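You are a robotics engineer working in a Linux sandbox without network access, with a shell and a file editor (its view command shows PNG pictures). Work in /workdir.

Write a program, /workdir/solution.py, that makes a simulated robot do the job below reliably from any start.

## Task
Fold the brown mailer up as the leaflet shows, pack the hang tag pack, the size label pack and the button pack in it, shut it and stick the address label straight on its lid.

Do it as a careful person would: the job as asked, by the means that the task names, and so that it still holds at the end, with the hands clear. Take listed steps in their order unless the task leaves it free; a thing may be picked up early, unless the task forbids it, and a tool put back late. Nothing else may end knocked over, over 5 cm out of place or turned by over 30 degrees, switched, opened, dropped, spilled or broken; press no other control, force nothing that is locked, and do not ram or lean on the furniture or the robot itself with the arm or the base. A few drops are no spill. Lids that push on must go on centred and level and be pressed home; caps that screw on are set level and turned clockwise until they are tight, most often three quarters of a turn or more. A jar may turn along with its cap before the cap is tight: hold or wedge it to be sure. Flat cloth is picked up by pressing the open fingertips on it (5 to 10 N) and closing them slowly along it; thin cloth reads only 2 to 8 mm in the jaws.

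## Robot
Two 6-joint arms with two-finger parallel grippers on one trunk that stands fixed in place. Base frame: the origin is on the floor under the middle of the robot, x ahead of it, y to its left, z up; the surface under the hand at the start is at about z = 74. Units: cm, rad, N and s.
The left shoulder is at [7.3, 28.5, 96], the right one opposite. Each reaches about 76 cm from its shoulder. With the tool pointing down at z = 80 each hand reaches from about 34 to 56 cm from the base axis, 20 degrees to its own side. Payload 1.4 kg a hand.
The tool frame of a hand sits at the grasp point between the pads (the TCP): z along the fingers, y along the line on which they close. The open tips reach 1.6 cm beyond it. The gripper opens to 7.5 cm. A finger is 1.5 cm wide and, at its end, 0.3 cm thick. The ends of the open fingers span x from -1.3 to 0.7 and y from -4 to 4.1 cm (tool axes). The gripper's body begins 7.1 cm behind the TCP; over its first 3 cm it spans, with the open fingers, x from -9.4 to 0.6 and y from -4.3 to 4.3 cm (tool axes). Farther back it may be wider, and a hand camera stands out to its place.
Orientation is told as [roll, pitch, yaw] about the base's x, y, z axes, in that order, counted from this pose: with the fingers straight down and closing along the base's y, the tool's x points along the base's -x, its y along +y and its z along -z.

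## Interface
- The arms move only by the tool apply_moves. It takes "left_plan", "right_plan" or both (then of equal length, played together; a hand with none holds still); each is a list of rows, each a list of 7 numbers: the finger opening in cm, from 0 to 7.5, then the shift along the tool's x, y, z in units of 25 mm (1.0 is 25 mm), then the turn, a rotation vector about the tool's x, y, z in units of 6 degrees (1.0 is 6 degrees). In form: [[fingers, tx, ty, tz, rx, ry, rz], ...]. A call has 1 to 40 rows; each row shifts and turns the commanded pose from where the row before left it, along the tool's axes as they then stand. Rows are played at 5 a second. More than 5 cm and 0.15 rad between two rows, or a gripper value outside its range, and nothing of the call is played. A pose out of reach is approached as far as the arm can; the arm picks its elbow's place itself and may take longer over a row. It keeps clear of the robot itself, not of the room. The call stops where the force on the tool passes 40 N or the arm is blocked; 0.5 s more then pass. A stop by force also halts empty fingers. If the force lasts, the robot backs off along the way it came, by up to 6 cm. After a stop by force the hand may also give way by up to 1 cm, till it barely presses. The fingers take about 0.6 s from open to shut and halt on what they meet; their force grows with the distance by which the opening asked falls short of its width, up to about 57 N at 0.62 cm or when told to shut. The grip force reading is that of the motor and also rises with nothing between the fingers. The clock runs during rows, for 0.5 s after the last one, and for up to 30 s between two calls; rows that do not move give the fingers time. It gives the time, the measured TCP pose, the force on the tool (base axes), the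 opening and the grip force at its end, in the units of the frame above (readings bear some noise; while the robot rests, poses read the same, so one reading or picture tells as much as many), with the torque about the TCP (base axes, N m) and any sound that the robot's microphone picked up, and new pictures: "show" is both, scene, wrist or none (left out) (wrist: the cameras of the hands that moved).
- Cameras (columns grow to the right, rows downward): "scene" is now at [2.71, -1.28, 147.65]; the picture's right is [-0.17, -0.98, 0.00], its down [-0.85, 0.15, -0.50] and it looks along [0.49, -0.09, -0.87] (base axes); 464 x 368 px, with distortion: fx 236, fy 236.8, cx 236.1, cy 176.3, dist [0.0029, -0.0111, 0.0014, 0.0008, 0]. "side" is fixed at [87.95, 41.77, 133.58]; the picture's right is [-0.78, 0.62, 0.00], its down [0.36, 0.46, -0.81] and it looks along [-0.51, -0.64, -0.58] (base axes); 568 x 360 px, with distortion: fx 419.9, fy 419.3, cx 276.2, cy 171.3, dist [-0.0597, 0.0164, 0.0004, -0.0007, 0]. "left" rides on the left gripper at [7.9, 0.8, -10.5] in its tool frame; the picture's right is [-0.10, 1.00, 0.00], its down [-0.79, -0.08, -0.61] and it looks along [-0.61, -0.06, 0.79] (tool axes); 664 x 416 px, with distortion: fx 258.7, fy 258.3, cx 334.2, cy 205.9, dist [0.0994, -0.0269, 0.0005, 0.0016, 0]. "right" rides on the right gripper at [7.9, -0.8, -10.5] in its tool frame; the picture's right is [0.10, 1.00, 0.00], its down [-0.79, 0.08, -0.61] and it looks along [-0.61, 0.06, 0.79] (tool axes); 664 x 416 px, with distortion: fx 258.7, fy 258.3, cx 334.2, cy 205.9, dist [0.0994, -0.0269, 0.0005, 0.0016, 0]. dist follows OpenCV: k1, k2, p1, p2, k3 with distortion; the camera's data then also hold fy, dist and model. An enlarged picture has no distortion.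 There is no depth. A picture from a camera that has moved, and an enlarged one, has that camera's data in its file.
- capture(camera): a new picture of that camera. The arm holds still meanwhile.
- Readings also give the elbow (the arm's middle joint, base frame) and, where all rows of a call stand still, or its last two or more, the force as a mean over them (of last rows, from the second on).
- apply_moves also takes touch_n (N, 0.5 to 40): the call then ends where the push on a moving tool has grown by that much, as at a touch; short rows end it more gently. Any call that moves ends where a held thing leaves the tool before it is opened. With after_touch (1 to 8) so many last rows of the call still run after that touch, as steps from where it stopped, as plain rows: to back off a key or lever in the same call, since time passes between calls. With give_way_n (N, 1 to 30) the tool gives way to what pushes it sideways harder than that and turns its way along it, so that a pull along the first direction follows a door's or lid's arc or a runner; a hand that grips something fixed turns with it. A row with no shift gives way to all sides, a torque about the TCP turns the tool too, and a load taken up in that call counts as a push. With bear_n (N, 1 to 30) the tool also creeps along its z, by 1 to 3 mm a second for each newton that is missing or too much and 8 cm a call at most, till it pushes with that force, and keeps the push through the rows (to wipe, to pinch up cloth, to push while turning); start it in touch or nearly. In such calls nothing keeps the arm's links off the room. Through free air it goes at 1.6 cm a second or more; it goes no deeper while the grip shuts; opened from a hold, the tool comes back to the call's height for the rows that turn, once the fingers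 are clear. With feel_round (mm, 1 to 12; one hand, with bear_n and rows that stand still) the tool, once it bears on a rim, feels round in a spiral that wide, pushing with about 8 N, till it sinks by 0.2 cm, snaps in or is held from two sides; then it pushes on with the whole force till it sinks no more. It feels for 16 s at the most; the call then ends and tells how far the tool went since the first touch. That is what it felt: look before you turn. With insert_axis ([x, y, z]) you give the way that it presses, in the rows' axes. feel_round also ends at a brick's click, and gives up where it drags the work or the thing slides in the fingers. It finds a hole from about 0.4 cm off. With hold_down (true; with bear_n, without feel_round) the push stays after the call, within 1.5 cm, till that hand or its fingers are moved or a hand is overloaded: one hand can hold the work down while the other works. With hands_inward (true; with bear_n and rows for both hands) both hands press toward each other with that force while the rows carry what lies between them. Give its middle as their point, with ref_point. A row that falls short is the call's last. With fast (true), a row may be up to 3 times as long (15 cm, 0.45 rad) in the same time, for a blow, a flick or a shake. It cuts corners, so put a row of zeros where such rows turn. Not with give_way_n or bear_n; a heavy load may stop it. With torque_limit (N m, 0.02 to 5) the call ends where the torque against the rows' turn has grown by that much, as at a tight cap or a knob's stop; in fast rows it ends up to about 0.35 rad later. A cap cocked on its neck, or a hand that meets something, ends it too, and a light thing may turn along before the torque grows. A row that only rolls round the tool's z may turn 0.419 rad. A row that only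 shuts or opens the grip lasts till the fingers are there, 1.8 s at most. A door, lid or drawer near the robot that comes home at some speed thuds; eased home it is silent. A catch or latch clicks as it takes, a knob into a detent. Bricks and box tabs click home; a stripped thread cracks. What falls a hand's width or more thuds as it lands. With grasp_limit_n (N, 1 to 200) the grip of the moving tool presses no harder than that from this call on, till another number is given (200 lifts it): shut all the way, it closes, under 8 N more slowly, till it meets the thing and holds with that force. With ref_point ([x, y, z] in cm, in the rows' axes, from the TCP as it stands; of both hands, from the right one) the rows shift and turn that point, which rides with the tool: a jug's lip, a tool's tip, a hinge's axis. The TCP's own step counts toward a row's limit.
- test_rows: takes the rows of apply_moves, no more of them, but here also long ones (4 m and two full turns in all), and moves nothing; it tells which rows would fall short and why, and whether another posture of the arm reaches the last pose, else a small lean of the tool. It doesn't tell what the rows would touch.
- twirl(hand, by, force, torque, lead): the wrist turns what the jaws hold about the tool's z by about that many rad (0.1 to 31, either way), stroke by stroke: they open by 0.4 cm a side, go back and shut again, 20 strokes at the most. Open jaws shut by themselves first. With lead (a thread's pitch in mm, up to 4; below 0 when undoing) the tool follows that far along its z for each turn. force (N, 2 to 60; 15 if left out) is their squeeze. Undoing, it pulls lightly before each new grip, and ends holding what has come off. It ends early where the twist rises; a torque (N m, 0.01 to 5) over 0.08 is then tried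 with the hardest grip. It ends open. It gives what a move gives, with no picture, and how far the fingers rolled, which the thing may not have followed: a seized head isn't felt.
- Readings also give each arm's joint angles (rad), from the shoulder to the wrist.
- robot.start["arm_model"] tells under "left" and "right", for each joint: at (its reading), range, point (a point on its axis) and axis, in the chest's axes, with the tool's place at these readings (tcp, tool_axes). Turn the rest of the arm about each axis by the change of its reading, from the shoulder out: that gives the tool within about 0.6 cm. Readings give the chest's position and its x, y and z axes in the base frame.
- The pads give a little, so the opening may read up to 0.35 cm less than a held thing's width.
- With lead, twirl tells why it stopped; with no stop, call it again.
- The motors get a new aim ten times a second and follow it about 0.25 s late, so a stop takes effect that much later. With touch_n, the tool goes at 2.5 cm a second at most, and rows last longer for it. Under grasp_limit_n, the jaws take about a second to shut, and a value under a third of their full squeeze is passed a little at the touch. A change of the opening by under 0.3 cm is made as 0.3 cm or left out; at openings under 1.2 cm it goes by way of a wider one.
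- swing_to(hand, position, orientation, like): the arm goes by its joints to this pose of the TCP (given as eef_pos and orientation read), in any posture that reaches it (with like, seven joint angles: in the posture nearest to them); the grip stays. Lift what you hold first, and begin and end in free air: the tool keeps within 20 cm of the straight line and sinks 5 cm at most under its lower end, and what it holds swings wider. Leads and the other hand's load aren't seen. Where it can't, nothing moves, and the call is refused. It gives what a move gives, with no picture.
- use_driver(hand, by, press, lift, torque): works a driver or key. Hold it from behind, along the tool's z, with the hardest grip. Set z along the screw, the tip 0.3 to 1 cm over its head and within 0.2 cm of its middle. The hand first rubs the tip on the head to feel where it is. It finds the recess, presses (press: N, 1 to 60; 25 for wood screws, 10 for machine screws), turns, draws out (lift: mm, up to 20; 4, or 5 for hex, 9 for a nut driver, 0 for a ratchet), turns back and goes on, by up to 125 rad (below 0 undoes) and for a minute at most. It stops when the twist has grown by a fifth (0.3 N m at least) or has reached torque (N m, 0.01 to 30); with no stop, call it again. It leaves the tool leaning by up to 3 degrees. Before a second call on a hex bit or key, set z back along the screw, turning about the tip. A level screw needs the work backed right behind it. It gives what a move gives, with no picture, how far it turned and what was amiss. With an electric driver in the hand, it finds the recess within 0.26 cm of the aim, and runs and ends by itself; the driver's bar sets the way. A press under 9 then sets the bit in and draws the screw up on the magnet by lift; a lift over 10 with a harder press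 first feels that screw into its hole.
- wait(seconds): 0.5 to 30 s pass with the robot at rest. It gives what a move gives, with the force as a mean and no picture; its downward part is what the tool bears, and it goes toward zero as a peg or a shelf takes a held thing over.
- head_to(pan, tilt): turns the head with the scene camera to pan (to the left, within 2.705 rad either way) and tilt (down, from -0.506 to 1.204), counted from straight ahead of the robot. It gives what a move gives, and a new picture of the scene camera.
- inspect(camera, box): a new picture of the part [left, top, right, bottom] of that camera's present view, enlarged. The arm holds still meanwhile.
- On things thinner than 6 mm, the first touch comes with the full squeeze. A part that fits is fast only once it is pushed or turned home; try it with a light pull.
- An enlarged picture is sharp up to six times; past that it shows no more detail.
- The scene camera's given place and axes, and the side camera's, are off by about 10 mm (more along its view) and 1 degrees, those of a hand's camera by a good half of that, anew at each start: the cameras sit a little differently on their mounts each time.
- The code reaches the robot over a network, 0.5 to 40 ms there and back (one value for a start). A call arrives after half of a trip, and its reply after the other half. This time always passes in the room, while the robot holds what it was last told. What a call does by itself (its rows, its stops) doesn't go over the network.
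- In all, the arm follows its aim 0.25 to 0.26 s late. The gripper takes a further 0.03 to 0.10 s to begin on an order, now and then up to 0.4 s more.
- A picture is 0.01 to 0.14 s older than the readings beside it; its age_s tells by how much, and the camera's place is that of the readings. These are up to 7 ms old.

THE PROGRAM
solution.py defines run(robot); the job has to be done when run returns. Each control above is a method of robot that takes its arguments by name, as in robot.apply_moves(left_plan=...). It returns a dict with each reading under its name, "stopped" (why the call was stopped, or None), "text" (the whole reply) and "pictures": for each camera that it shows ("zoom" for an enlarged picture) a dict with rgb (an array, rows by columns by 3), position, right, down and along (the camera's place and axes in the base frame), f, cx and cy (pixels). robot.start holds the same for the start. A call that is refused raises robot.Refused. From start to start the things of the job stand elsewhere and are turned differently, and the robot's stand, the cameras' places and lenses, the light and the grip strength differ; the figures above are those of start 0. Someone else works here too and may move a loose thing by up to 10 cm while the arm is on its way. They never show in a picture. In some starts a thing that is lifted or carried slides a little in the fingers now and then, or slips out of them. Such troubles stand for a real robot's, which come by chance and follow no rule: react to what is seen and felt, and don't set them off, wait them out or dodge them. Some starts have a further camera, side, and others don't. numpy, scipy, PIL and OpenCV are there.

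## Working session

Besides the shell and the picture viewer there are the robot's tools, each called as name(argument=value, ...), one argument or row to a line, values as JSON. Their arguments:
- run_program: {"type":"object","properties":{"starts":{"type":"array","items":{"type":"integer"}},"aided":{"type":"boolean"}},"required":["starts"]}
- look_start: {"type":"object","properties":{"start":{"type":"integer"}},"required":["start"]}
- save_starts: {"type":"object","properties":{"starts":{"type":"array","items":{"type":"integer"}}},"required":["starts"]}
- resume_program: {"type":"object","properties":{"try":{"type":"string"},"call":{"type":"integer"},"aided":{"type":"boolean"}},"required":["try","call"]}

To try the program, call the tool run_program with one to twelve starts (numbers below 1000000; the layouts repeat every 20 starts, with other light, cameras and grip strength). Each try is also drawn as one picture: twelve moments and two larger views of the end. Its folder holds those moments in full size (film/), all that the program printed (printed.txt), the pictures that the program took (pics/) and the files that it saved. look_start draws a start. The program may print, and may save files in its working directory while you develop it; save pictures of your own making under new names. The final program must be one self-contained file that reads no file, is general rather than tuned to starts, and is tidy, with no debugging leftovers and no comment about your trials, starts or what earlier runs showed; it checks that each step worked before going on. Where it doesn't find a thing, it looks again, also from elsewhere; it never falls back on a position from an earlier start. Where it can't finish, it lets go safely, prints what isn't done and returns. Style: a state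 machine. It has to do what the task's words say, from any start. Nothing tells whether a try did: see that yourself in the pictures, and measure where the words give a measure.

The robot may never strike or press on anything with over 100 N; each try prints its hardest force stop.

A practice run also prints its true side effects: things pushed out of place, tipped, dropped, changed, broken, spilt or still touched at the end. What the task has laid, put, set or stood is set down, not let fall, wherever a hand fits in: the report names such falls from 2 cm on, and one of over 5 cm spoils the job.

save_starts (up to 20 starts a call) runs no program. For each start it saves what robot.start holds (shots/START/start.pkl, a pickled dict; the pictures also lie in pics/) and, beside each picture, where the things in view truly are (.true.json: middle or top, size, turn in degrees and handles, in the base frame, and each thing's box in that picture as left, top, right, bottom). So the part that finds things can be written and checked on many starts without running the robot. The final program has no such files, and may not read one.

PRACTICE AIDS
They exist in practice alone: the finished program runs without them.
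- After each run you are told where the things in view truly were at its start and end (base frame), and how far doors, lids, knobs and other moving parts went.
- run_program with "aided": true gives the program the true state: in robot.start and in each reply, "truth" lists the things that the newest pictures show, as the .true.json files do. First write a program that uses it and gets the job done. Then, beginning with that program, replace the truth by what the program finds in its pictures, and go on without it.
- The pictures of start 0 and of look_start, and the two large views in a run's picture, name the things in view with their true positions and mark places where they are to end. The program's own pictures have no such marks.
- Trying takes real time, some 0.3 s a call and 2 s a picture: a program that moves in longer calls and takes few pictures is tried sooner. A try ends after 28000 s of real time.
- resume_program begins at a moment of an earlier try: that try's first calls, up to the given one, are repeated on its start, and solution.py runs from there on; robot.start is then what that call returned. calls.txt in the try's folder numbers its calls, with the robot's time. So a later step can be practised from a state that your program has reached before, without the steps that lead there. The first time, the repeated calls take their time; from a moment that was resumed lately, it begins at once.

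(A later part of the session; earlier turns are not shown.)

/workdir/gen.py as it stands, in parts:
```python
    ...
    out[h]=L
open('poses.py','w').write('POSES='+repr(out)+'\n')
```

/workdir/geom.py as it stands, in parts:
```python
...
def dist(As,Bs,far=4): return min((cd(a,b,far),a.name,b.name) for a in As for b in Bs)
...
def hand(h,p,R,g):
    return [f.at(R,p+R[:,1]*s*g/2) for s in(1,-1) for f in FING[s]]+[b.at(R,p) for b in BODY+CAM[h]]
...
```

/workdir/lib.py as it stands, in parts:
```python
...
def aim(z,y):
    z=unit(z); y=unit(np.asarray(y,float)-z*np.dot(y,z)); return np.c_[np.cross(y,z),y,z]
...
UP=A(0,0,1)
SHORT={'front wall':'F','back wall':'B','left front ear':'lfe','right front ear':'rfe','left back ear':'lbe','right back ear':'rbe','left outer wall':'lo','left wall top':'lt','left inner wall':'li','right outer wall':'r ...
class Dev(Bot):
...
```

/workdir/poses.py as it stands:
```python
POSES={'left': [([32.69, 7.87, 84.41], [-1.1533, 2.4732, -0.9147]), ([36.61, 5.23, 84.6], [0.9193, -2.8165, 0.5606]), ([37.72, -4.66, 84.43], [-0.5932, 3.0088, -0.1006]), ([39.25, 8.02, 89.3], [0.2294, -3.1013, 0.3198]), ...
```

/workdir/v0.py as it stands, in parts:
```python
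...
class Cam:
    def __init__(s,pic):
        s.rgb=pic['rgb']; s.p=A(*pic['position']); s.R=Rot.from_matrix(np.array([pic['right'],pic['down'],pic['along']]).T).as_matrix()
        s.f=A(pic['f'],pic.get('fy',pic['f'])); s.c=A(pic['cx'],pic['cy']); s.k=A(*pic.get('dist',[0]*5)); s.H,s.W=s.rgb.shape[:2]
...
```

```bash
cd /workdir && cat > p1_core.py <<'E'
"""Fold a roll-end mailer, put three packs in it, shut it and stick the address label on its lid.

Lengths are in cm and angles in degrees, except for joint angles and rotation vectors (rad).
The mailer's own frame has its origin on the table under the middle of the base, u towards the
back wall, v to the left and z up.
"""
import cv2
import numpy as np
from scipy.spatial.transform import Rotation

TABLE = 74.0
SIDE = {"left": 1, "right": -1}
OTHER = {"left": "right", "right": "left"}
TIP = np.array([0.0, 0.0, 1.6])          # middle of the fingers' ends, in the tool frame
UP = np.array([0.0, 0.0, 1.0])


class Trouble(Exception):
    """A step did not work."""


# ---------------------------------------------------------------- geometry

def vec(*x):
    return np.array(x, float)


def unit(v):
    return np.asarray(v, float) / np.linalg.norm(v)


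def rot(w):
    return cv2.Rodrigues(np.asarray(w, float))[0]


def rotvec(R):
    return Rotation.from_matrix(R).as_rotvec()


def cos_sin(deg):
    return np.cos(np.radians(deg)), np.sin(np.radians(deg))


def wrap(deg, period=360.0):
    return (deg + period / 2) % period - period / 2


def yawed(deg):
    return rot(vec(0, 0, np.radians(deg)))


def ahead(deg):
    """Leans a downward tool so that its tip leads towards +x."""
    return rot(vec(0, -np.radians(deg), 0))


def leftward(deg):
    """Leans a downward tool so that its tip leads towards +y."""
    return rot(vec(np.radians(deg), 0, 0))


def down(camera):
    """The tool pointing down, with its camera side facing this compass direction."""
    return yawed(camera) @ np.diag([1.0, -1.0, -1.0])


def robust_fit(residual, start, spread, step, scales, noise=0.4):
    """Gauss-Newton with a shrinking outlier scale and a Gaussian prior round the start."""
    x = np.array(start, float)
    prior = np.diag(1 / np.asarray(spread, float) ** 2)
    for scale in scales:
        e = residual(x)
        J = np.stack([(residual(x + d) - e) / d.sum() for d in np.diag(step)], 1)
        w = 1 / (1 + (e / scale) ** 2) ** 2 / max(noise, 2 * scale) ** 2
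        x -= np.linalg.solve(J.T @ (J * w[:, None]) + prior, J.T @ (w * e) + prior @ (x - start))
    return x


# ---------------------------------------------------------------- arms

class Arm:
    """One arm's kinematics, with the errors between its motors' readings and its true pose.

    errors: six joint offsets, sag of elbow and wrist, a shift of the whole arm,
    and the shift and turn of the hand camera on its mount.
    """
    JOINTS = [0, 1, 3, 4, 5, 6]
    SPREAD = np.r_[np.radians([1.5, 1.5, 1.5, 3.5, 3.5, 3.5, 0.15, 0.4]), [2.0] * 3, [0.5] * 3, np.radians([1.2] * 3)]
    USUAL = np.r_[np.radians([0, 0, 0, 0, 0, 0, 0.3, -0.4]), np.zeros(9)]

    def __init__(self, model, chest):
        self.zero = vec(*model["at"])[self.JOINTS]
        self.limits = np.array(model["range"], float)[self.JOINTS]
        self.points = np.array(model["point"], float)[self.JOINTS] + chest
        self.axes = np.array([unit(model["axis"][j]) for j in self.JOINTS])
        self.tcp = vec(*model["tcp"]) + chest
        self.tool = Rotation.from_matrix(np.array(model["tool_axes"]).T).as_matrix()
        self.errors = np.zeros(17)

    def chain(self, q):
        """Tool place and axes, and each joint's point and axis, for an arm without errors."""
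        R, t, points, axes = np.eye(3), np.zeros(3), [], []
        for point, axis, angle in zip(self.points, self.axes, q - self.zero):
            points.append(R @ point + t)
            axes.append(R @ axis)
            R = R @ rot(axis * angle)
            t = points[-1] - R @ point
        return R @ self.tcp + t, R @ self.tool, np.array(points), np.array(axes)

    def bend(self, q, errors):
        """What the true joint angles have over the motors' ones."""
        p, R, points, axes = self.chain(q)
        masses = np.array([(points[2] + points[3]) / 2, points[3], points[4], p + R @ vec(-4, 0, -11)])
        load = [np.cross(masses[j - 2:] - points[j], -UP) @ axes[j] @ vec(0.1, 0.04, 0.04, 0.08)[j - 2:] for j in (2, 3)]
        return errors[:6] + vec(0, 0, errors[6] * load[0], errors[7] * load[1], 0, 0)

    def true_pose(self, q, errors=None):
        errors = self.errors if errors is None else errors
        p, R = self.chain(q + self.bend(q, errors))[:2]
        return p + errors[8:11], R

    def solve(self, p, R, seed):
        """Motor angles that put the true tool at a pose, and by how far they miss it (cm)."""
        best = None
        for q in (seed, vec(*seed[:3], 0.5, 1.57, 1.2), vec(*seed[:3], 0.5, 1.57, -1.2)):
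            for _ in range(40):
                here, turned, points, axes = self.chain(q + self.bend(q, self.errors))
                miss = np.r_[p - self.errors[8:11] - here, 20 * rotvec(R @ turned.T)]
                if np.linalg.norm(miss) < 0.005:
                    return q, 0.0
                J = np.r_[np.cross(axes, here - points).T, 20 * axes.T]
                dq = np.linalg.solve(J.T @ J + np.eye(6), J.T @ miss)
                q = np.clip(q + dq / max(1, np.abs(dq).max() / 0.4), *self.limits.T)
            if best is None or np.linalg.norm(miss) < best[1] - 0.1:
                best = q, np.linalg.norm(miss)
        return best


class Hands:
    """Moves both tools through true poses. A stop on the way is (place, axes, opening)."""

    def __init__(self, robot):
        self.robot, self.last = robot, robot.start
        self.arm = {h: Arm(robot.start["arm_model"][h], vec(*robot.start["chest position"])) for h in SIDE}
        self.opening = {h: min(7.5, self.last[h + "_grip_width"]) for h in SIDE}
        self.aim, self.sent = {}, {}
        for h in SIDE:
            self.resync(h)

    def resync(self, h):
        self.aim[h], self.sent[h] = self.joints(h), self.reading(h)

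    def joints(self, h):
        return vec(*self.last[h + "_joint angles"])[Arm.JOINTS]

    def reading(self, h):
        turn = Rotation.from_euler("xyz", self.last[h + "_orientation"]).as_matrix()
        return vec(*self.last[h + "_eef_pos"]), turn @ down(180)

    def pose(self, h):
        return self.arm[h].true_pose(self.joints(h))

    def goal(self, h):
        return self.arm[h].true_pose(self.aim[h])

    def width(self, h):
        return self.last[h + "_grip_width"]

    def reaches(self, h, p, R, margin=0.05):
        q, miss = self.arm[h].solve(p, R, self.aim[h])
        return miss < 0.05 and np.abs(self.arm[h].limits - q[:, None]).min() > margin

    def move(self, step=2.0, turn=7.0, show="none", options=None, **ways):
        """Straight lines from stop to stop; both hands' lists are played side by side."""
        ways = {h: way if isinstance(way, list) else [way] for h, way in ways.items()}
        tracks = {h: [(self.aim[h], self.opening[h])] for h in ways}
        for stops in zip(*ways.values()):
            legs, count = {}, 1
            for h, (p, R, g) in zip(ways, stops):
                p0, R0 = self.arm[h].true_pose(tracks[h][-1][0])
                legs[h] = p0, R0, p - p0, rotvec(R0.T @ R), tracks[h][-1][1] if g is None else g
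                need = max(np.linalg.norm(p - p0) / step, np.degrees(np.linalg.norm(legs[h][3])) / turn)
                count = max(count, int(np.ceil(need - 0.05)))
            for h, (p0, R0, shift, swing, g) in legs.items():
                for k in np.arange(1, count + 1) / count:
                    q, miss = self.arm[h].solve(p0 + k * shift, R0 @ rot(k * swing), tracks[h][-1][0])
                    if miss > 1.0:
                        raise Trouble(f"the {h} hand does not reach {np.round(p0 + k * shift, 1)}")
                    tracks[h].append((q, g))
        return self.play(tracks, show, options)

    def swing(self, show="none", **stops):
        """Goes through free air by the joints, which suits large turns of the wrist."""
        tracks = {}
        for h, (p, R, g) in stops.items():
            q, miss = self.arm[h].solve(p, R, self.aim[h])
            if miss > 1.0:
                raise Trouble(f"the {h} hand does not reach {np.round(p, 1)}")
            g = self.opening[h] if g is None else g
            tracks[h] = [(self.aim[h], g), (q, g)]
        return self.play(tracks, show)

    def play(self, tracks, show="none", options=None):
        """Turns lists of (motor angles, opening) into rows and has them played."""
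        rows = {h: [] for h in tracks}
        for i in range(1, len(next(iter(tracks.values())))):
            count = 1
            while True:
                legs = {h: self.leg(h, track[i - 1][0], *track[i], count) for h, track in tracks.items()}
                if all(np.linalg.norm(row[1:4]) < 1.7 and np.linalg.norm(row[4:]) < 1.4 for leg, _ in legs.values() for row in leg):
                    break
                count += 1
            for h, (leg, end) in legs.items():
                rows[h] += leg
                self.sent[h], (self.aim[h], self.opening[h]) = end, tracks[h][i]
        count = len(next(iter(rows.values())))
        for i in range(0, count, 40):
            plans = {h + "_plan": rows[h][i:i + 40] for h in rows}
            self.last = self.robot.apply_moves(show=show if i + 40 >= count else "none", **plans, **(options or {}))
            if self.last["stopped"]:
                for h in rows:
                    self.resync(h)
                break
        return self.last

    def leg(self, h, q0, q1, g, count):
        rows, (p0, R0) = [], self.sent[h]
        for k in np.arange(1, count + 1) / count:
            p, R = self.arm[h].chain(q0 + k * (q1 - q0))[:2]
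            rows.append(np.r_[g, R0.T @ (p - p0) / 2.5, np.degrees(rotvec(R0.T @ R)) / 6].tolist())
            p0, R0 = p, R
        return rows, (p0, R0)

    def rest(self, h, g=None, rows=2, show="none", options=None):
        """Stands still, to work the fingers or to let the arm settle."""
        return self.play({h: [(self.aim[h], self.opening[h] if g is None else g)] * (rows + 1)}, show, options)

E
cat > p2_see.py <<'E'

# ---------------------------------------------------------------- the mailer's shape

def both_sides(half):
    return half + [(u, -v) for u, v in half[::-1]]


def panel_table():
    """name: (parent, point on the crease, crease axis, outline), all on the flat blank."""
    notch = [(-11.85 + 1.05 * s, 1.05 * c) for c, s in map(cos_sin, (90, 60, 30, 0))]
    corner = [(26.0 + 2.45 * s, 4.8 + 2.45 * c) for c, s in map(cos_sin, (0, 22, 45, 68, 90))]
    panels = {
        "base": (None, (0, 0), (0, 1), both_sides([(-5.67, 8.83), (5.67, 8.83)])),
        "front": ("base", (-5.67, 0), (0, 1), both_sides(notch + [(-11.85, 8.5), (-5.67, 8.5)])),
        "back": ("base", (5.67, 0), (0, -1), both_sides([(5.67, 8.5), (11.97, 8.5)])),
        "lid": ("back", (11.97, 0), (0, -1), both_sides([(11.97, 7.66), (22.9, 7.66)])),
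        "tuck": ("lid", (22.95, 0), (0, -1), both_sides([(22.95, 7.25)] + corner)),
    }
    ear = [(5.98, 8.5), (5.98, 13.4), (6.3, 13.65), (10.15, 13.65), (11.5, 11.3), (11.75, 8.5)]
    inner = [(5.35, 15.81), (5.1, 21.8), (4.05, 21.8), (3.9, 22.1), (2.1, 22.1), (1.9, 21.8)]
    wing = [(12.15, 7.66), (12.4, 8.6), (12.8, 9.6), (13.5, 10.6), (15.0, 12.0), (16.7, 13.0), (20.3, 13.0), (22.25, 7.66)]
    for side, s in SIDE.items():
        for name, parent, crease, outline in (
                ("front ear", "front", 8.5, [(-u, v) for u, v in ear]),
                ("back ear", "back", 8.5, ear),
                ("outer", "base", 8.83, [(-5.8, 8.83), (-5.8, 15.1), (5.8, 15.1), (5.8, 8.83)]),
                ("top", side + " outer", 15.14, [(-5.4, 15.14), (-5.4, 15.81), (5.4, 15.81), (5.4, 15.14)]),
                ("inner", side + " top", 15.81, inner + [(-u, v) for u, v in inner[::-1]]),
                ("wing", "lid", 7.66, wing)):
            panels[f"{side} {name}"] = (parent, (0, s * crease), (s, 0), [(u, s * v) for u, v in outline])
    return panels


PANELS = panel_table()
CARD = 0.3
GRID, GRID_ORIGIN = 20, vec(22, 30)      # cells per cm, and the base's middle, in maps of the flat blank


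def outline_map():
    """Signed distance from the flat blank's outline, negative inside."""
    inside = np.zeros((60 * GRID, 60 * GRID), np.uint8)
    for *_, outline in PANELS.values():
        cv2.fillPoly(inside, [np.round((np.array(outline) + GRID_ORIGIN) * GRID).astype(np.int32)], 1)
    inside = cv2.morphologyEx(inside, cv2.MORPH_CLOSE, np.ones((7, 7)))
    signed = cv2.distanceTransform(1 - inside, cv2.DIST_L2, 5) - cv2.distanceTransform(inside, cv2.DIST_L2, 5)
    return cv2.GaussianBlur(signed / GRID, (0, 0), 1)


OUTLINE = outline_map()


# ---------------------------------------------------------------- pictures

CARD_TINT = vec(0.43, 0.19)              # ln(R/B) and ln(R/G), over those of the table


def sample(image, xy):
    flat = xy.reshape(xy.shape[0], -1, 2).astype(np.float32)
    out = cv2.remap(image, flat[..., 0], flat[..., 1], cv2.INTER_LINEAR, borderMode=cv2.BORDER_REPLICATE)
    return out.reshape(xy.shape[:-1] + image.shape[2:])


class View:
    """A picture with its camera's pose, as brightness and tint relative to the table."""

    def __init__(self, picture, white=None):
        self.rgb = picture["rgb"]
        self.size = vec(self.rgb.shape[1], self.rgb.shape[0])
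        self.p = vec(*picture["position"])
        self.R = Rotation.from_matrix(np.array([picture["right"], picture["down"], picture["along"]]).T).as_matrix()
        self.focal = vec(picture["f"], picture.get("fy", picture["f"]))
        self.middle = vec(picture["cx"], picture["cy"])
        self.lens = vec(*picture.get("dist", [0] * 5))
        log = np.log(cv2.GaussianBlur(self.rgb.astype(np.float32), (0, 0), 0.8) + 4)
        self.light = log.mean(-1)
        tint = np.stack([log[..., 0] - log[..., 2], log[..., 0] - log[..., 1]], -1)
        self.white = self.table_tint(tint) if white is None else white
        self.tint = (tint - self.white).astype(np.float32)

    def table_tint(self, tint):
        spots = np.mgrid[30:60:0.5, -40:20:0.5, TABLE:TABLE + 1].reshape(3, -1).T
        pixels = self.pixels(spots[self.shows(spots)])
        light, tint = sample(self.light, pixels), sample(tint, pixels)
        tint = tint[light > np.percentile(light, 60)]
        return np.median(tint[tint[:, 0] < np.percentile(tint[:, 0], 10) + 0.15], 0)

    def pixels(self, points, pose=None):
        p, R = pose or (self.p, self.R)
        d = (points - p) @ R
        depth = np.maximum(d[..., 2], 1e-3)
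        x, y = np.clip(d[..., 0] / depth, -1.6, 1.6), np.clip(d[..., 1] / depth, -1.2, 1.2)
        k1, k2, p1, p2, k3 = self.lens
        r = x * x + y * y
        gain = 1 + r * (k1 + r * (k2 + r * k3))
        bent = [x * gain + 2 * p1 * x * y + p2 * (r + 2 * x * x), y * gain + p1 * (r + 2 * y * y) + 2 * p2 * x * y]
        return np.stack(bent, -1) * self.focal + self.middle

    def shows(self, points, border=2):
        pixels = self.pixels(points)
        return ((pixels > border) & (pixels < self.size - 1 - border)).all(-1) & ((points - self.p) @ self.R[:, 2] > 1)

    def rays(self, pixels):
        """Directions in the camera's own axes."""
        K = np.array([[self.focal[0], 0, self.middle[0]], [0, self.focal[1], self.middle[1]], [0, 0, 1]])
        flat = cv2.undistortPoints(np.asarray(pixels, float).reshape(-1, 1, 2), K, self.lens)[:, 0]
        return np.c_[flat, np.ones(len(flat))]

    def on_level(self, pixels, z):
        d = self.rays(pixels) @ self.R.T
        return self.p + d * ((z - self.p[2]) / np.minimum(d[:, 2], -0.02))[:, None]

    def brown(self):
        off = self.tint - CARD_TINT
        mask = ((off[..., 0] > -0.22) & (off[..., 0] < 0.25) & (abs(off[..., 1] - 0.42 * off[..., 0]) < 0.08)).astype(np.uint8)
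        return cv2.morphologyEx(cv2.morphologyEx(mask, cv2.MORPH_OPEN, np.ones((3, 3))), cv2.MORPH_CLOSE, np.ones((3, 3)))

    def card_rim(self):
        """Rays to where the largest stretches of card end against the table."""
        count, labels, stats, _ = cv2.connectedComponentsWithStats(self.brown())
        if count < 2:
            return np.zeros((0, 3))
        area = stats[1:, cv2.CC_STAT_AREA]
        mask = np.isin(labels, 1 + np.flatnonzero(area > 0.2 * area.max())).astype(np.uint8)
        rim = np.vstack([c[:, 0] for c in cv2.findContours(mask, cv2.RETR_EXTERNAL, cv2.CHAIN_APPROX_NONE)[0]])[::2].astype(float)
        soft = cv2.GaussianBlur(mask.astype(np.float32), (0, 0), 2)
        out = -np.stack([sample(cv2.Sobel(soft, -1, 1, 0), rim), sample(cv2.Sobel(soft, -1, 0, 1), rim)], -1)
        out /= np.linalg.norm(out, axis=1)[:, None] + 1e-9
        beyond = rim + 5 * out
        free = ((rim > 4) & (rim < self.size - 5)).all(1) & (sample(self.tint, beyond)[:, 0] < 0.15)
        free &= sample(self.light, beyond) > sample(self.light, rim - 6 * out) - 0.1
        return self.rays((rim + 0.5 * out)[free]) if free.any() else np.zeros((0, 3))


def rim_miss(rays, p, R, centre, yaw):
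    """How far rays from a camera pass the outline of a flat blank (cm, as seen from about 20 cm)."""
    B = yawed(yaw)
    d, eye = rays @ R.T @ B, (p - centre) @ B
    drop = np.minimum(d[:, 2], -0.05)
    miss = [sample(OUTLINE, ((eye + d * ((z - eye[2]) / drop)[:, None])[:, :2] + GRID_ORIGIN) * GRID) for z in (0, CARD)]
    return np.minimum(*miss) * np.maximum(0.6, 20 * drop / -eye[2]) * np.sqrt(-drop / np.linalg.norm(d, axis=1))


def finger_ends(g):
    """The two fingers' corners that stand out farthest in the hand camera's picture."""
    return np.array([(0.6, s * (g / 2 + 0.12), 1.6) for s in (1, -1)])


def find_finger_ends(views, guesses):
    """Where those corners are, in pictures whose background changes while the fingers stay."""
    red = np.percentile([v.rgb[..., 0] for v in views], 75, axis=0).astype(np.float32)
    found = []
    for x, y in np.round(guesses).astype(int):
        patch = cv2.resize(cv2.GaussianBlur(red[y - 25:y + 30, x - 30:x + 30], (0, 0), 0.5), None, fx=4, fy=4, interpolation=cv2.INTER_CUBIC)
        level = (np.percentile(patch, 4) + np.percentile(patch, 60)) / 2
        _, labels, stats, _ = cv2.connectedComponentsWithStats((patch < level).astype(np.uint8))
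        rows, columns = np.nonzero(labels == 1 + stats[1:, cv2.CC_STAT_AREA].argmax())
        found.append((vec(columns[rows <= rows.min() + 6].mean(), rows.min() - 0.5) + 0.5) / 4 - 0.5 + (x - 30, y - 25))
    return np.array(found)


def mounted(mount, errors):
    """A hand camera's true place and axes in the tool frame."""
    return mount[0] + errors[11:14], rot(errors[14:17]) @ mount[1]


def fit_arm(arm, shots, mount, width, centre, yaw):
    """An arm's errors from its camera's (view, joints) of the flat blank; also the share of rim that fits."""
    first = shots[0][0]
    ends = find_finger_ends([view for view, _ in shots], first.pixels(finger_ends(width), mount))
    rims = [(view.card_rim(), q) for view, q in shots]
    rims = [(rays, q) for rays, q in rims if len(rays) > 30]
    if len(rims) < 4:
        return arm.errors, 0.0

    def residual(errors):
        place, axes = mounted(mount, errors)
        parts = [np.repeat((first.pixels(finger_ends(width), (place, axes)) - ends).ravel() * 0.02, 300)]
        for rays, q in rims:
            p, R = arm.true_pose(q, errors)
            parts.append(rim_miss(rays, p + R @ place, R @ axes, centre, yaw))
        return np.concatenate(parts)

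    step = np.where(Arm.SPREAD < 0.2, 0.001, 0.03)
    errors = robust_fit(residual, Arm.USUAL, Arm.SPREAD, step, [3, 3, 2, 2, 1, 1, 0.5, 0.5, 0.3, 0.3, 0.2, 0.2, 0.15, 0.15])
    return errors, np.mean(abs(residual(errors)[1200:]) < 0.2)

E
cat > t.py <<'E'
exec(open('p1_core.py').read()+open('p2_see.py').read())
import pickle,time
np.set_printoptions(precision=2,suppress=True,linewidth=200)
for run,c,yaw in(('019_start9',(39.2,.7),6),('019_start12',(43.3,2.2),-5)):
    out,T,am=pickle.load(open(f'runs/{run}/cal.pkl','rb')); c=vec(*c,74)
    for h in SIDE:
        D=[d for d in out if d['h']==h]; arm=Arm(am[h],vec(0,0,96)); S=[(View(d['pic']),vec(*d[h+'_joint angles'])[Arm.JOINTS]) for d in D]
        W=np.array([v.white for v,_ in S]); w=np.median(W,0); print(h,'white',w,W.std(0),W.max(0)-w)
        S=[(View(d['pic'],w),q) for d,(_,q) in zip(D,S)]
        ms=[]
        for d,(v,q) in zip(D,S):
            p=vec(*d[h+'_eef_pos']); R=Rotation.from_euler('xyz',d[h+'_orientation']).as_matrix()@down(180); ms.append(np.r_[R.T@(v.p-p),rotvec(R.T@v.R)])
        m=np.median(ms,0); mount=m[:3],rot(m[3:]); print(m,np.std(ms,0))
        t=time.time(); E0,f=fit_arm(arm,S,mount,3.99,c,yaw); print('all %.2f %.1fs'%(f,time.time()-t),np.degrees(E0[:8]),E0[8:14],np.degrees(E0[14:]))
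        for k in range(4):
            E,f=fit_arm(arm,S[k::4],mount,3.99,c,yaw); d=np.array([arm.true_pose(q,E)[0]-arm.true_pose(q,E0)[0] for _,q in S]); print('  sub %.2f'%f,np.sqrt((d**2).mean(0)),abs(d).max(0))
        d=np.array([arm.true_pose(q,E0)[0]-arm.chain(q)[0] for _,q in S]); print('  raw err mean',d.mean(0),'sd',d.std(0))
E
python3 t.py
```

```text
left white [0.1  0.02] [0.08 0.03] [0.41 0.18]
[  7.92   0.74 -10.42  -0.5   -0.55   1.6 ] [0.05 0.03 0.02 0.   0.   0.  ]
all 0.81 2.0s [ 0.8   0.24 -0.85  5.3   1.69  1.9   0.41 -0.43] [ 2.91 -0.04 -0.24 -0.7   0.82  0.33] [0.44 0.01 2.26]
  sub 0.85 [0.1  0.07 0.33] [0.24 0.13 0.42]
  sub 0.91 [0.14 0.09 0.13] [0.21 0.2  0.2 ]
  sub 0.85 [0.1  0.26 0.37] [0.21 0.35 0.42]
  sub 0.92 [0.15 0.13 0.4 ] [0.42 0.25 0.97]
  raw err mean [ 0.65  1.56 -0.97] sd [0.26 0.38 0.5 ]
right white [ 0.05 -0.02] [0.01 0.  ] [0.02 0.01]
[  7.93  -0.8  -10.47  -0.53  -0.48   1.42] [0.03 0.03 0.02 0.   0.   0.  ]
all 0.80 2.0s [ 0.38  0.53  0.82 -6.33 -0.45  0.25  0.45 -0.78] [-0.47 -0.23  1.35 -0.32 -0.16  0.04] [-0.02 -0.41  0.35]
  sub 0.95 [0.1  0.19 0.24] [0.17 0.43 0.32]
  sub 0.95 [0.1  0.2  0.14] [0.23 0.28 0.23]
  sub 0.64 [0.43 0.17 0.51] [0.57 0.26 0.77]
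  sub 0.87 [0.11 0.08 0.09] [0.19 0.13 0.19]
  raw err mean [-0.15  0.63 -0.23] sd [0.24 0.15 0.37]
left white [0.16 0.05] [0. 0.] [0.01 0.  ]
[  7.95   0.82 -10.43  -0.5   -0.55   1.6 ] [0.05 0.05 0.02 0.   0.   0.  ]
all 0.86 2.1s [ 0.27  0.21  0.72 -0.77 -1.9   1.69  0.34 -0.54] [ 1.6   0.68  0.66 -0.27  0.17  0.58] [ 0.14 -0.81  1.82]
  sub 0.93 [0.12 0.07 0.33] [0.31 0.22 0.47]
  sub 0.88 [0.05 0.05 0.03] [0.12 0.08 0.09]
  sub 0.87 [0.08 0.12 0.15] [0.15 0.26 0.22]
  sub 0.95 [0.07 0.13 0.28] [0.16 0.24 0.66]
  raw err mean [ 0.32  0.68 -0.55] sd [0.11 0.18 0.26]
right white [0.16 0.06] [0.01 0.01] [0.03 0.01]
[  7.93  -0.76 -10.48  -0.53  -0.48   1.41] [0.03 0.03 0.02 0.   0.   0.  ]
all 0.88 1.9s [ 0.7   0.04  0.86 -3.02  1.95  4.29  0.41 -0.55] [ 0.38 -0.07  1.09  0.07  0.01 -0.16] [ 0.13 -0.48  0.85]
  sub 0.98 [0.13 0.06 0.06] [0.27 0.15 0.12]
  sub 0.92 [0.1  0.25 0.1 ] [0.22 0.33 0.2 ]
  sub 0.95 [0.17 0.16 0.25] [0.26 0.22 0.34]
  sub 0.91 [0.1  0.05 0.13] [0.21 0.1  0.22]
  raw err mean [ 0.03 -0.16 -0.16] sd [0.16 0.23 0.19]
```

```bash
cd /workdir && cat > design.py <<'E'
exec(open('p1_core.py').read()+open('p2_see.py').read())
import pickle,geom
np.set_printoptions(precision=2,suppress=True,linewidth=200)
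out,T,am=pickle.load(open('runs/019_start12/cal.pkl','rb')); arm=Arm(am['left'],vec(0,0,96)); V=View(out[0]['pic']); mount=vec(7.93,.8,-10.45),rot(vec(-.5,-.55,1.6)); 
d=out[0]; R=Rotation.from_euler('xyz',d['left_orientation']).as_matrix()@down(180); mount=mount[0],R.T@V.R
dark=cv2.dilate((np.median([o['pic']['rgb'][...,0] for o in out[:28]],0)<90).astype(np.uint8),np.ones((5,61)))
rim=cv2.findContours((OUTLINE<0).astype(np.uint8),0,1)[0][0][::10,0]/GRID-GRID_ORIGIN; c=vec(38,0,74); rim=np.c_[rim,np.full(len(rim),.15)]+c
rng=np.random.default_rng(0); step=np.where(Arm.SPREAD<.2,.002,.06)
def mk(u,v,z,f,l,cam): R=ahead(f)@leftward(l)@down(cam); return vec(u,v,z),R
def jac(f,n): e=f(np.zeros(n)); return np.stack([(f(d)-f(-d))/2/d.sum() for d in np.diag(step[:n])],1)
C=[]
while len(C)<500:
    P=[int(x) for x in(rng.uniform(-8,12),rng.uniform(-9,10),rng.uniform(5,18),rng.uniform(-4,9)//1*5,rng.uniform(-9,5)//1*5,rng.uniform(5,25)//1*10)]; t,R=mk(*P); ok=True
    for x in(34,43,38):
        p=vec(x,0,74)+t-R@TIP; q,e=arm.solve(p,R,arm.zero)
        if e>.05 or abs(arm.limits-q[:,None]).min()<.15: ok=False; break
        if x==34:
            parts=geom.arm('left',p,R,7.5)[0]
            if geom.dist(parts,geom.PLAT)[0]<3 or min(k.V[:,2].min() for k in parts if k.name not in('tip','fin'))<84.5: ok=False; break
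    if not ok: continue
    cp,cR=p+R@mount[0],R@mount[1]; px=V.pixels(rim,(cp,cR)); vis=(px>5).all(1)&(px<V.size-5).all(1)&((rim-cp)@cR[:,2]>3); vis[vis]=dark[px[vis,1].astype(int),px[vis,0].astype(int)]==0
    if vis.sum()<90: continue
    rays=(rim[vis]-cp)@cR
    def f(E): pl,ax=mounted(mount,E); p,R=arm.true_pose(q,E); return rim_miss(rays,p+R@pl,R@ax,c,0)
    J=jac(f,17); H=J.T@J/(.05**2*12); Hn=H[:6,:6]+np.eye(6)/np.radians(.15)**2; H=H-H[:,:6]@np.linalg.solve(Hn,H[:6]); C.append((P,H,q))
Jf=jac(lambda E:V.pixels(finger_ends(7.5),mounted(mount,E)).ravel(),17); H0=np.diag(1/Arm.SPREAD**2)+Jf.T@Jf/.5**2
W=np.zeros((17,17)); n=0
while n<200:
    t,R=mk(rng.uniform(-12,12),rng.uniform(-8,20),rng.uniform(0,10),rng.uniform(-5,40),rng.uniform(-45,15),rng.uniform(80,200)); q,e=arm.solve(c+t-R@TIP,R,arm.zero)
    if e<.05: J=jac(lambda E:(lambda p,R:p+R@TIP)(*arm.true_pose(q,E)),17); W+=J.T@J/200; n+=1
cost=lambda S:np.sqrt(np.trace(W@np.linalg.inv(H0+sum(C[i][1] for i in S))))
S=[]
for k in range(10): S.append(min((i for i in range(len(C)) if i not in S),key=lambda i:cost(S+[i]))); print(k+1,'%.3f'%cost(S),end='; ')
for it in range(2):
    for k in range(10): o=S[:k]+S[k+1:]; S[k]=min((i for i in range(len(C)) if i not in o),key=lambda i:cost(o+[i]))
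print(cost(S)); S.sort(key=lambda i:-C[i][2][5]); print([tuple(C[i][0]) for i in S]); print(np.array([C[i][2] for i in S]))
E
time python3 design.py
```

```text
1 0.217; 2 0.153; 3 0.125; 4 0.108; 5 0.097; 6 0.088; 7 0.082; 8 0.076; 9 0.072; 10 0.068; 0.06822201656005168
[(-4, -2, 14, 15, -45, 240), (0, 4, 10, 35, 15, 220), (-6, -3, 10, 0, 5, 220), (0, 4, 16, -20, -45, 240), (0, 9, 12, 5, -45, 150), (-4, 6, 13, 40, -20, 130), (-7, 6, 13, 15, 10, 90), (10, 7, 11, 35, -15, 70), (3, 9, 15, 35, -10, 60), (-1, 9, 13, 0, -30, 50)]
[[ 0.54  0.27  2.29 -0.07  1.03  1.66]
 [ 0.86  0.44  1.86  0.64  2.2   1.57]
 [ 0.82  0.71  1.34  1.15  1.63  1.52]
 [ 0.27  0.61  1.68  0.92  0.73  1.43]
 [ 0.27  0.38  1.97  0.45  0.84 -0.16]
 [ 0.85 -0.    2.4  -0.    1.8  -0.24]
 [ 0.99  0.47  1.69  0.99  1.88 -0.55]
 [ 0.64  0.41  2.03  0.05  1.69 -1.41]
 [ 0.76  0.13  2.22  0.21  1.84 -1.47]
 [ 0.48  0.19  2.05  0.65  1.11 -1.72]]
real	0m23.136s
user	0m23.233s
sys	0m0.096s
```

```bash
cd /workdir && cat >> p2_see.py <<'E'

def search_blank(view):
    """The flat blank's rough place and turn in a head picture, and the share of it that shows."""
    cell, low = 0.5, vec(-15, -70)
    grid = np.mgrid[0:240, 0:280].transpose(1, 2, 0) * cell + low
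    spots = np.dstack([grid, np.full(grid.shape[:2], TABLE)])
    seen = sample(view.brown().astype(np.float32), view.pixels(spots)) * view.shows(spots)
    patch = np.mgrid[-62:63, -62:63].transpose(1, 2, 0) * cell
    best = (-np.inf,)
    for yaw in range(-180, 180, 4):
        signed = sample(OUTLINE, (patch @ yawed(yaw)[:2, :2] + GRID_ORIGIN) * GRID)
        shape = np.where(signed < 0, 1.0, np.where(signed < 2, -1.0, 0.0)).astype(np.float32)
        score = cv2.matchTemplate(seen.astype(np.float32), shape, cv2.TM_CCORR) / (signed < 0).sum()
        at = np.unravel_index(score.argmax(), score.shape)
        best = max(best, (score.max(), yaw, *((vec(*at) + 62) * cell + low)))
    return vec(best[2], best[3], TABLE), float(best[1]), best[0]


def head_pose(view, errors):
    return view.p + view.R @ errors[:3], view.R @ rot(errors[3:])


def fit_blank(view, centre, yaw, with_head):
    """The flat blank's exact place and turn, a correction of the head camera, and the share of rim that fits."""
    rays = view.card_rim()
    if len(rays) < 30:
        return centre, yaw, np.zeros(6), 0.0

    def residual(x):
        return rim_miss(rays, *head_pose(view, x[3:]), vec(x[0], x[1], TABLE), x[2])

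    spread = np.r_[5, 5, 10, np.r_[[1.0] * 3, np.radians([1.0] * 3)] * (1 if with_head else 1e-3)]
    step = np.r_[[0.05] * 6, [0.001] * 3]
    x = robust_fit(residual, np.r_[centre[:2], yaw, np.zeros(6)], spread, step, [2, 1, 1, 0.5, 0.3, 0.2, 0.15, 0.1, 0.1], 0.2)
    return vec(x[0], x[1], TABLE), x[2], x[3:], np.mean(abs(residual(x)) < 0.2)

E
cat > p3_job.py <<'E'

# ---------------------------------------------------------------- the job

# Looks at the flat blank that calibrate the left hand: tip u, v, z, lean ahead, lean leftward, camera side.
CALIBRATION_LOOKS = [
    (-4, -2, 14, 15, -45, 240), (0, 4, 16, -20, -45, 240), (-6, -3, 10, 0, 5, 220), (0, 4, 10, 35, 15, 220),
    (0, 9, 12, 5, -45, 150), (-4, 6, 13, 40, -20, 130), (-7, 6, 13, 15, 10, 90), (10, 7, 11, 35, -15, 70),
    (3, 9, 15, 35, -10, 60), (-1, 9, 13, 0, -30, 50)]


def tool(h, forward, inward, camera):
    """A tool attitude told for the left hand, mirrored for the right one; inward leans the tip towards the other hand."""
    s = SIDE[h]
    return ahead(forward) @ leftward(-s * inward) @ down(s * camera)


class Job:
    def __init__(self, robot):
        self.robot = robot
        self.hands = Hands(robot)
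        self.white = {}                      # each camera's tint of the table
        self.head_errors = np.zeros(6)
        self.mount = {}
        self.centre, self.yaw = None, 0.0    # the mailer's frame
        self.folds = {name: 0.0 for name in PANELS}

    # ---- frames

    def world(self, point):
        return self.centre + np.asarray(point, float) @ yawed(self.yaw).T

    def local(self, point):
        return (point - self.centre) @ yawed(self.yaw)

    def at(self, point, R, g=None, part=TIP):
        """The stop that puts a part of the tool at a point, all in the mailer's frame."""
        R = yawed(self.yaw) @ R
        return self.world(point) - R @ part, R, g

    def where(self, h, part=TIP):
        p, R = self.hands.pose(h)
        return self.local(p + R @ part)

    # ---- looking

    def head_view(self, picture):
        view = View(picture, self.white.get("scene"))
        self.white["scene"] = view.white
        view.p, view.R = head_pose(view, self.head_errors)
        return view

    def overview(self):
        self.hands.last = self.robot.head_to(pan=0.0, tilt=1.05)
        return self.head_view(self.hands.last["pictures"]["scene"])

    def close_up(self, overview, points, border=4):
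        pixels = overview.pixels(np.asarray(points))
        low, high = pixels.min(0) - border, pixels.max(0) + border
        half = max((high - low) / overview.size).clip(1 / 6, 1) * overview.size / 2
        middle = np.clip((low + high) / 2, half, overview.size - half)
        box = [int(x) for x in np.r_[middle - half, middle + half]]
        return self.head_view(self.robot.inspect(camera="scene", box=box)["pictures"]["zoom"])

    def park(self, *hs):
        """Takes hands up and out of the head camera's view of the mailer."""
        hs = hs or SIDE
        low = {h: self.hands.goal(h) for h in hs if self.hands.goal(h)[0][2] < TABLE + 14}
        if low:
            self.hands.move(step=3, **{h: (vec(p[0], p[1], TABLE + 15), R, None) for h, (p, R) in low.items()})
        self.hands.swing(**{h: (vec(28, 29 * SIDE[h], TABLE + 24), down(180), None) for h in hs})

    def find_blank(self, with_head=False):
        overview = self.overview()
        self.centre, self.yaw, share = search_blank(overview)
        if share < 0.5:
            raise Trouble("the flat mailer is not in view")
        corners = [(u, v, 0) for *_, outline in PANELS.values() for u, v in outline]
        view = self.close_up(overview, self.world(corners))
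        self.centre, self.yaw, errors, share = fit_blank(view, self.centre, self.yaw, with_head)
        self.head_errors += errors
        return share

    def calibrate_hand(self, h):
        hands, shots = self.hands, []
        for u, v, z, forward, sideways, camera in CALIBRATION_LOOKS:
            R = tool(h, forward, -sideways, camera)
            hands.swing(**{h: (self.centre + vec(u, v * SIDE[h], z) - R @ TIP, R, 7.5)})
            shots.append((hands.rest(h, show="wrist")["pictures"][h], hands.joints(h)))
        whites = np.array([View(picture).white for picture, _ in shots])
        self.white[h] = np.median(whites, 0)
        shots = [(View(picture, self.white[h]), q) for picture, q in shots]
        p, R = hands.reading(h)
        self.mount[h] = R.T @ (shots[-1][0].p - p), R.T @ shots[-1][0].R
        hands.arm[h].errors, share = fit_arm(hands.arm[h], shots, self.mount[h], hands.width(h), self.centre, self.yaw)
        self.park(h)
        return share

E
cat > dev.py <<'E'
# ---------------------------------------------------------------- DEV ONLY
import pickle,base64,zlib
np.set_printoptions(precision=2,suppress=True,linewidth=200)
SHORT={'front wall':'F','back wall':'B','left front ear':'lfe','right front ear':'rfe','left back ear':'lbe','right back ear':'rbe','left outer wall':'lo','left wall top':'lt','left inner wall':'li','right outer wall':'ro','right wall top':'rt','right inner wall':'ri','lid':'lid','tuck flap':'tk','left lid wing':'lw','right lid wing':'rw'}
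class Counting:
    def __init__(s,r): s._r=r; s.n=0; s.start=r.start; s.Refused=r.Refused
    def __getattr__(s,k):
        f=getattr(s._r,k)
        def g(**kw):
            s.n+=1; r=f(**kw)
            if r.get('stopped'): print('   STOP',s.n,r['stopped'][:90])
            for l in r.get('text','').split('\n'):
                if 'sound' in l.lower() or 'heard' in l.lower(): print('   SOUND',s.n,l[:90])
            return r
        return g
class Dev(Job):
    def __init__(s,robot):
        ck=globals().get('CKPT'); robot=Counting(robot); s.T={}; s.now={}
        if not ck: Job.__init__(s,robot); s.name=None; return
        d=pickle.loads(zlib.decompress(base64.b64decode(ck))); s.__dict__.update(d['job']); s.robot=robot; robot.n=d['n']; s.name=d['name']
        s.hands=object.__new__(Hands); s.hands.__dict__.update(d['hands']); s.hands.robot=robot; s.hands.arm={}
        for h in SIDE: a=s.hands.arm[h]=object.__new__(Arm); a.__dict__.update(d['arm'][h])
    def ck(s,name):
        H={k:v for k,v in s.hands.__dict__.items() if k not in('robot','arm')}; H['last']={k:v for k,v in H['last'].items() if k not in('pictures','truth')}
        d=dict(job={k:v for k,v in s.__dict__.items() if k not in('robot','hands')},hands=H,arm={h:a.__dict__ for h,a in s.hands.arm.items()},n=s.robot.n,name=name)
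        open(f'ck_{name}.txt','w').write(f"{s.robot.n} "+base64.b64encode(zlib.compress(pickle.dumps(d))).decode())
    def tr(s,tag='',cams=('scene','side'),use=False):
        T={}
        for c in cams: T.update({t['name'].replace('brown mailer ',''):t for t in s.robot.capture(camera=c).get('truth',[])})
        s.T=T; s.now.update({v:T[k]['now'] for k,v in SHORT.items() if k in T}); t=T.get('brown mailer')
        print('>>',tag,(t['centre'],t['yaw']+90,t['tilt']) if t else '?',' '.join(f"{v}={T[k]['now']:.0f}" for k,v in SHORT.items() if k in T and abs(T[k]['now'])>0.6))
        if t and use:
            if not hasattr(s,'gauge'): s.gauge=s.centre-vec(*t['centre'][:2],74),s.yaw-t['yaw']-90
            s.centre=vec(*t['centre'][:2],74)+s.gauge[0]; s.yaw=t['yaw']+90+s.gauge[1]
    def st(s,tag,*hs,part=TIP):
        for h in hs or SIDE:
            p,R=s.hands.pose(h); c,Rc=s.hands.goal(h); B=yawed(s.yaw)
            print(tag,h[0],'tip',s.where(h,part),'e',(p+R@part-c-Rc@part)@B,'er %.0f'%np.degrees(np.linalg.norm(rotvec(R@Rc.T))),'F',(vec(*s.hands.last[h+'_contact_force'])@B).round(0),'g',s.hands.width(h))
    def zoom(s,cam='side',p=(0,0,5),rad=14):
        v=View(s.robot.capture(camera=cam)['pictures'][cam],vec(0,0)); P=s.world(p); x,y=v.pixels(P); r=v.focal[0]*rad/np.linalg.norm(P-v.p); rx=r*v.size[0]/v.size[1]
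        s.robot.inspect(camera=cam,box=[int(max(0,x-rx)),int(max(0,y-r)),int(min(v.size[0],x+rx)),int(min(v.size[1],y+r))])
    def go(s,h,*a,step=2,options=None,**k): return s.hands.move(step=step,options=options,**{h:s.at(*a,**k)})
    def way(s,h,pts,R,g=None,part=TIP,**k): return s.hands.move(**k,**{h:[s.at(p,R,g,part) for p in pts]})
E
cat > b.sh <<'E'
#!/bin/bash
# b.sh exp.py [RUN ckname]
cd /workdir; cat p1_core.py p2_see.py p3_job.py dev.py $1 > solution.py
if [ -n "$2" ]; then d=$(ls -d runs/$2* | tail -1); read n c < <(cat $d/ck_$3.txt; echo); echo "CKPT='$c'" >> solution.py; echo "try $(basename $d) call $n"; fi
python3 -m py_compile solution.py
E
chmod +x b.sh
cat > x1.py <<'E'
def run(robot):
    b=Dev(robot); H=b.hands; b.park(); print(b.find_blank(True),b.centre,b.yaw,b.head_errors); b.tr('',use=True)
    for h in SIDE:
        f=b.calibrate_hand(h); E=H.arm[h].errors; print(h,'%.2f'%f,np.degrees(E[:8]),E[8:14],np.degrees(E[14:]))
    b.ck('cal')
    for h,s in SIDE.items():
        for u,v,R,part in((0,3,tool(h,0,0,180),TIP),(-9,3,tool(h,15,25,90),vec(.6,0,1.6)),(8,8,tool(h,30,0,180),vec(.6,0,1.6)),(0,18,tool(h,0,15,180),TIP)):
            H.swing(**{h:b.at((u,v*s,8),R,0,part)}); b.go(h,(u,v*s,1.3),R,0,part); o=f'{h} free {b.where(h,part)-(u,v*s,1.3)} z:'
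            for z in(.3,-.1,-.5,-1): b.go(h,(u,v*s,z),R,0,part,step=.4); o+=' %.2f'%b.where(h,part)[2]
            print(o); b.go(h,(u,v*s,8),R,0,part)
        b.park(h)
E
./b.sh x1.py
```

```text
(no output)
```

run_program(
  starts=[9],
  aided=true,
)

```text
start 9: the program ran to its end; ended at 148 s after 108 calls; force stops 0; side effects: none; picture: runs/020_start9/film.png
truly, at the start (base frame, cm): brown mailer middle [39.2, 0.7, 74.1], turned -84.0 degrees; hang tag pack middle [48.7, -31.8, 74.8], turned 155.0 degrees; brown mailer inside top [39.6, 0.7, 74.3], turned -84.0 degrees; size label pack middle [55.3, -17.5, 74.8], turned -117.0 degrees; button pack middle [30.2, -20.9, 74.8], turned -93.0 degrees; address label middle [50.1, 25.4, 81.5], turned -56.0 degrees; brown mailer left front ear middle [29.4, 10.7, 74.1], turned to -0.0 degrees (shut 90.0, open 0.0); brown mailer left outer wall middle [37.9, 12.6, 74.1], turned to -0.0 degrees (shut 90.0, open 0.0); brown mailer left wall top middle [37.5, 16.1, 74.1], turned to 0.0 degrees (shut 90.0, open 0.0); brown mailer right inner wall middle [41.2, -18.1, 74.1], turned to 0.0 degrees (shut 90.0, open 0.0); brown mailer front wall middle [30.4, -0.2, 74.1], turned to 0.0 degrees (shut 90.0, open 0.0); brown mailer left inner wall middle [37.1, 19.5, 74.1], turned to 0.0 degrees (shut 90.0, open 0.0); brown mailer right front ear middle [31.7, -11.2, 74.1], turned to -0.0 degrees (shut 90.0, open 0.0); brown mailer right wall top middle [40.8, -14.7, 74.1], turned to 0.0 degrees (shut 90.0, open 0.0); brown mailer right outer wall middle [40.4, -11.2, 74.1], turned to -0.0 degrees (shut 90.0, open 0.0); brown mailer left back ear middle [46.6, 12.5, 74.1], turned to 0.0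 degrees (shut 90.0, open 0.0)
truly, at the end (base frame, cm): brown mailer middle [40.8, 0.8, 74.2], turned -84.0 degrees; hang tag pack middle [48.7, -31.8, 74.8], turned 155.0 degrees; brown mailer inside top [41.2, 0.8, 74.3], turned -84.0 degrees; size label pack middle [55.3, -17.5, 74.8], turned -117.0 degrees; button pack middle [30.2, -20.9, 74.8], turned -93.0 degrees; address label middle [50.1, 25.4, 81.5], turned -56.0 degrees; brown mailer left inner wall middle [38.7, 19.6, 74.2], turned to 0.0 degrees (shut 90.0, open 0.0); brown mailer left wall top middle [39.1, 16.2, 74.2], turned to -0.0 degrees (shut 90.0, open 0.0); brown mailer left front ear middle [31.0, 10.8, 74.2], turned to 0.0 degrees (shut 90.0, open 0.0); brown mailer right front ear middle [33.3, -11.1, 74.2], turned to 0.0 degrees (shut 90.0, open 0.0); brown mailer right inner wall middle [42.8, -18.0, 74.1], turned to 0.0 degrees (shut 90.0, open 0.0); brown mailer left outer wall middle [39.5, 12.7, 74.2], turned to 0.0 degrees (shut 90.0, open 0.0); brown mailer right wall top middle [42.4, -14.6, 74.1], turned to -0.0 degrees (shut 90.0, open 0.0); yellow t-shirt middle [36.0, 52.3, 76.6], its own corners (two of the hem, then the upper outer ends) [[41.6, 56.8, 76.0], [41.3, 53.6, 74.5], [35.7, 55.1, 74.5], [41.4, 41.9, 74.5]], the middle of its top edge [32.6, 50.7, 74.8], 23% lying open; brown mailer right outer wall middle [42.1, -11.2, 74.2], turned to -0.0 degrees (shut 90.0, open 0.0); label feeder middle [53.6, 27.8, 77.7], turned -56.0 degrees
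truly, parts that move: brown mailer left front ear turns from 90 (shut) to 0 (open) degrees: -0 at the start, -0 to -0 on the way, 0 at the end; brown mailer left outer wall turns from 90 (shut) to 0 (open) degrees: -0 at the start, -0 to 0.1 on the way, 0 at the end; brown mailer left wall top turns from 90 (shut) to 0 (open) degrees: 0 at the start, 0 to 0 on the way, -0 at the end; brown mailer right inner wall turns from 90 (shut) to 0 (open) degrees: 0 at the start, 0 to 0 on the way, 0 at the end; brown mailer front wall turns from 90 (shut) to 0 (open) degrees: 0 at the start, 0 to 0 on the way, 0 at the end; brown mailer left inner wall turns from 90 (shut) to 0 (open) degrees: 0 at the start, 0 to 0 on the way, 0 at the end; brown mailer right front ear turns from 90 (shut) to 0 (open) degrees: -0 at the start, -0 to -0 on the way, 0 at the end; brown mailer right wall top turns from 90 (shut) to 0 (open) degrees: 0 at the start, 0 to 0 on the way, -0 at the end
1.0 [40.72  1.25 74.  ] 6.475523118573604 [-0.12  0.76  0.85  0.    0.03 -0.  ]
>>  ([39.2, 0.7, 74.1], 6.0, 0) 
left 0.94 [ 0.05  0.43 -0.23  4.38  1.31  1.15  0.43 -0.22] [ 4.31  0.01  0.29 -0.73  0.51  0.46] [-0.16  0.05  1.49]
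right 0.95 [ 0.15 -0.09  0.45 -5.1  -0.55 -0.07  0.35 -0.36] [ 0.81  0.48  0.77 -0.57 -0.17  0.32] [ 0.13 -0.18  0.32]
left free [ 0.1   0.02 -0.01] z: 0.54 0.19 0.11 0.03
left free [-0.06  0.02  0.1 ] z: 0.75 0.65 0.62 0.57
left free [-0.01 -0.08  0.08] z: 0.56 0.30 0.26 0.26
left free [0.05 0.06 0.02] z: 0.49 0.40 0.34 0.30
right free [0.14 0.21 0.31] z: 0.56 0.38 0.33 0.38
right free [0.09 0.04 0.15] z: 0.77 0.80 0.80 0.80
right free [0.2  0.18 0.33] z: 0.53 0.29 0.32 0.26
right free [ 0.09 -0.13  0.18] z: 0.47 0.27 0.27 0.27
```

```bash
cd /workdir && python3 - <<'E'
s=open('design.py').read(); s=s[:s.index('Jf=jac')].replace('len(C)<500','len(C)<70').replace('rng.uniform(-8,12),rng.uniform(-9,10),rng.uniform(5,18)','rng.uniform(-13,12),rng.uniform(-9,14),rng.uniform(3,14)').replace('for x in(34,43,38)','for x in(37,41,39)').replace('x==34','x==37').replace('<84.5','<83.5')
exec(s); C.sort(key=lambda c:(c[2][5]//.5,c[2][4]*(1 if c[2][5]//.5%2 else -1))); open('poses.py','w').write('POSES='+repr([c[0] for c in C])+'\n')
E
cat > x2.py <<'E'
def run(robot):
    b=Dev(robot); H=b.hands; b.park(); b.find_blank(True); b.tr(''); out=[]; b.centre=vec(*b.T['brown mailer']['centre'][:2],74)
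    for h in SIDE:
        for u,v,z,f,l,cam in POSES:
            R=tool(h,f,-l,cam); H.swing(**{h:(vec(39+u,v*SIDE[h],74+z)-R@TIP,R,7.5)}); r=H.rest(h,show='wrist'); out.append((h,r['pictures'][h],H.joints(h),H.reading(h),H.width(h),H.aim[h]))
        b.park(h)
    pickle.dump((out,b.centre,b.yaw,robot.start['arm_model']),open('cal.pkl','wb'))
E
cat poses.py x2.py > x.py; ./b.sh x.py
```

```text
(no output)
```

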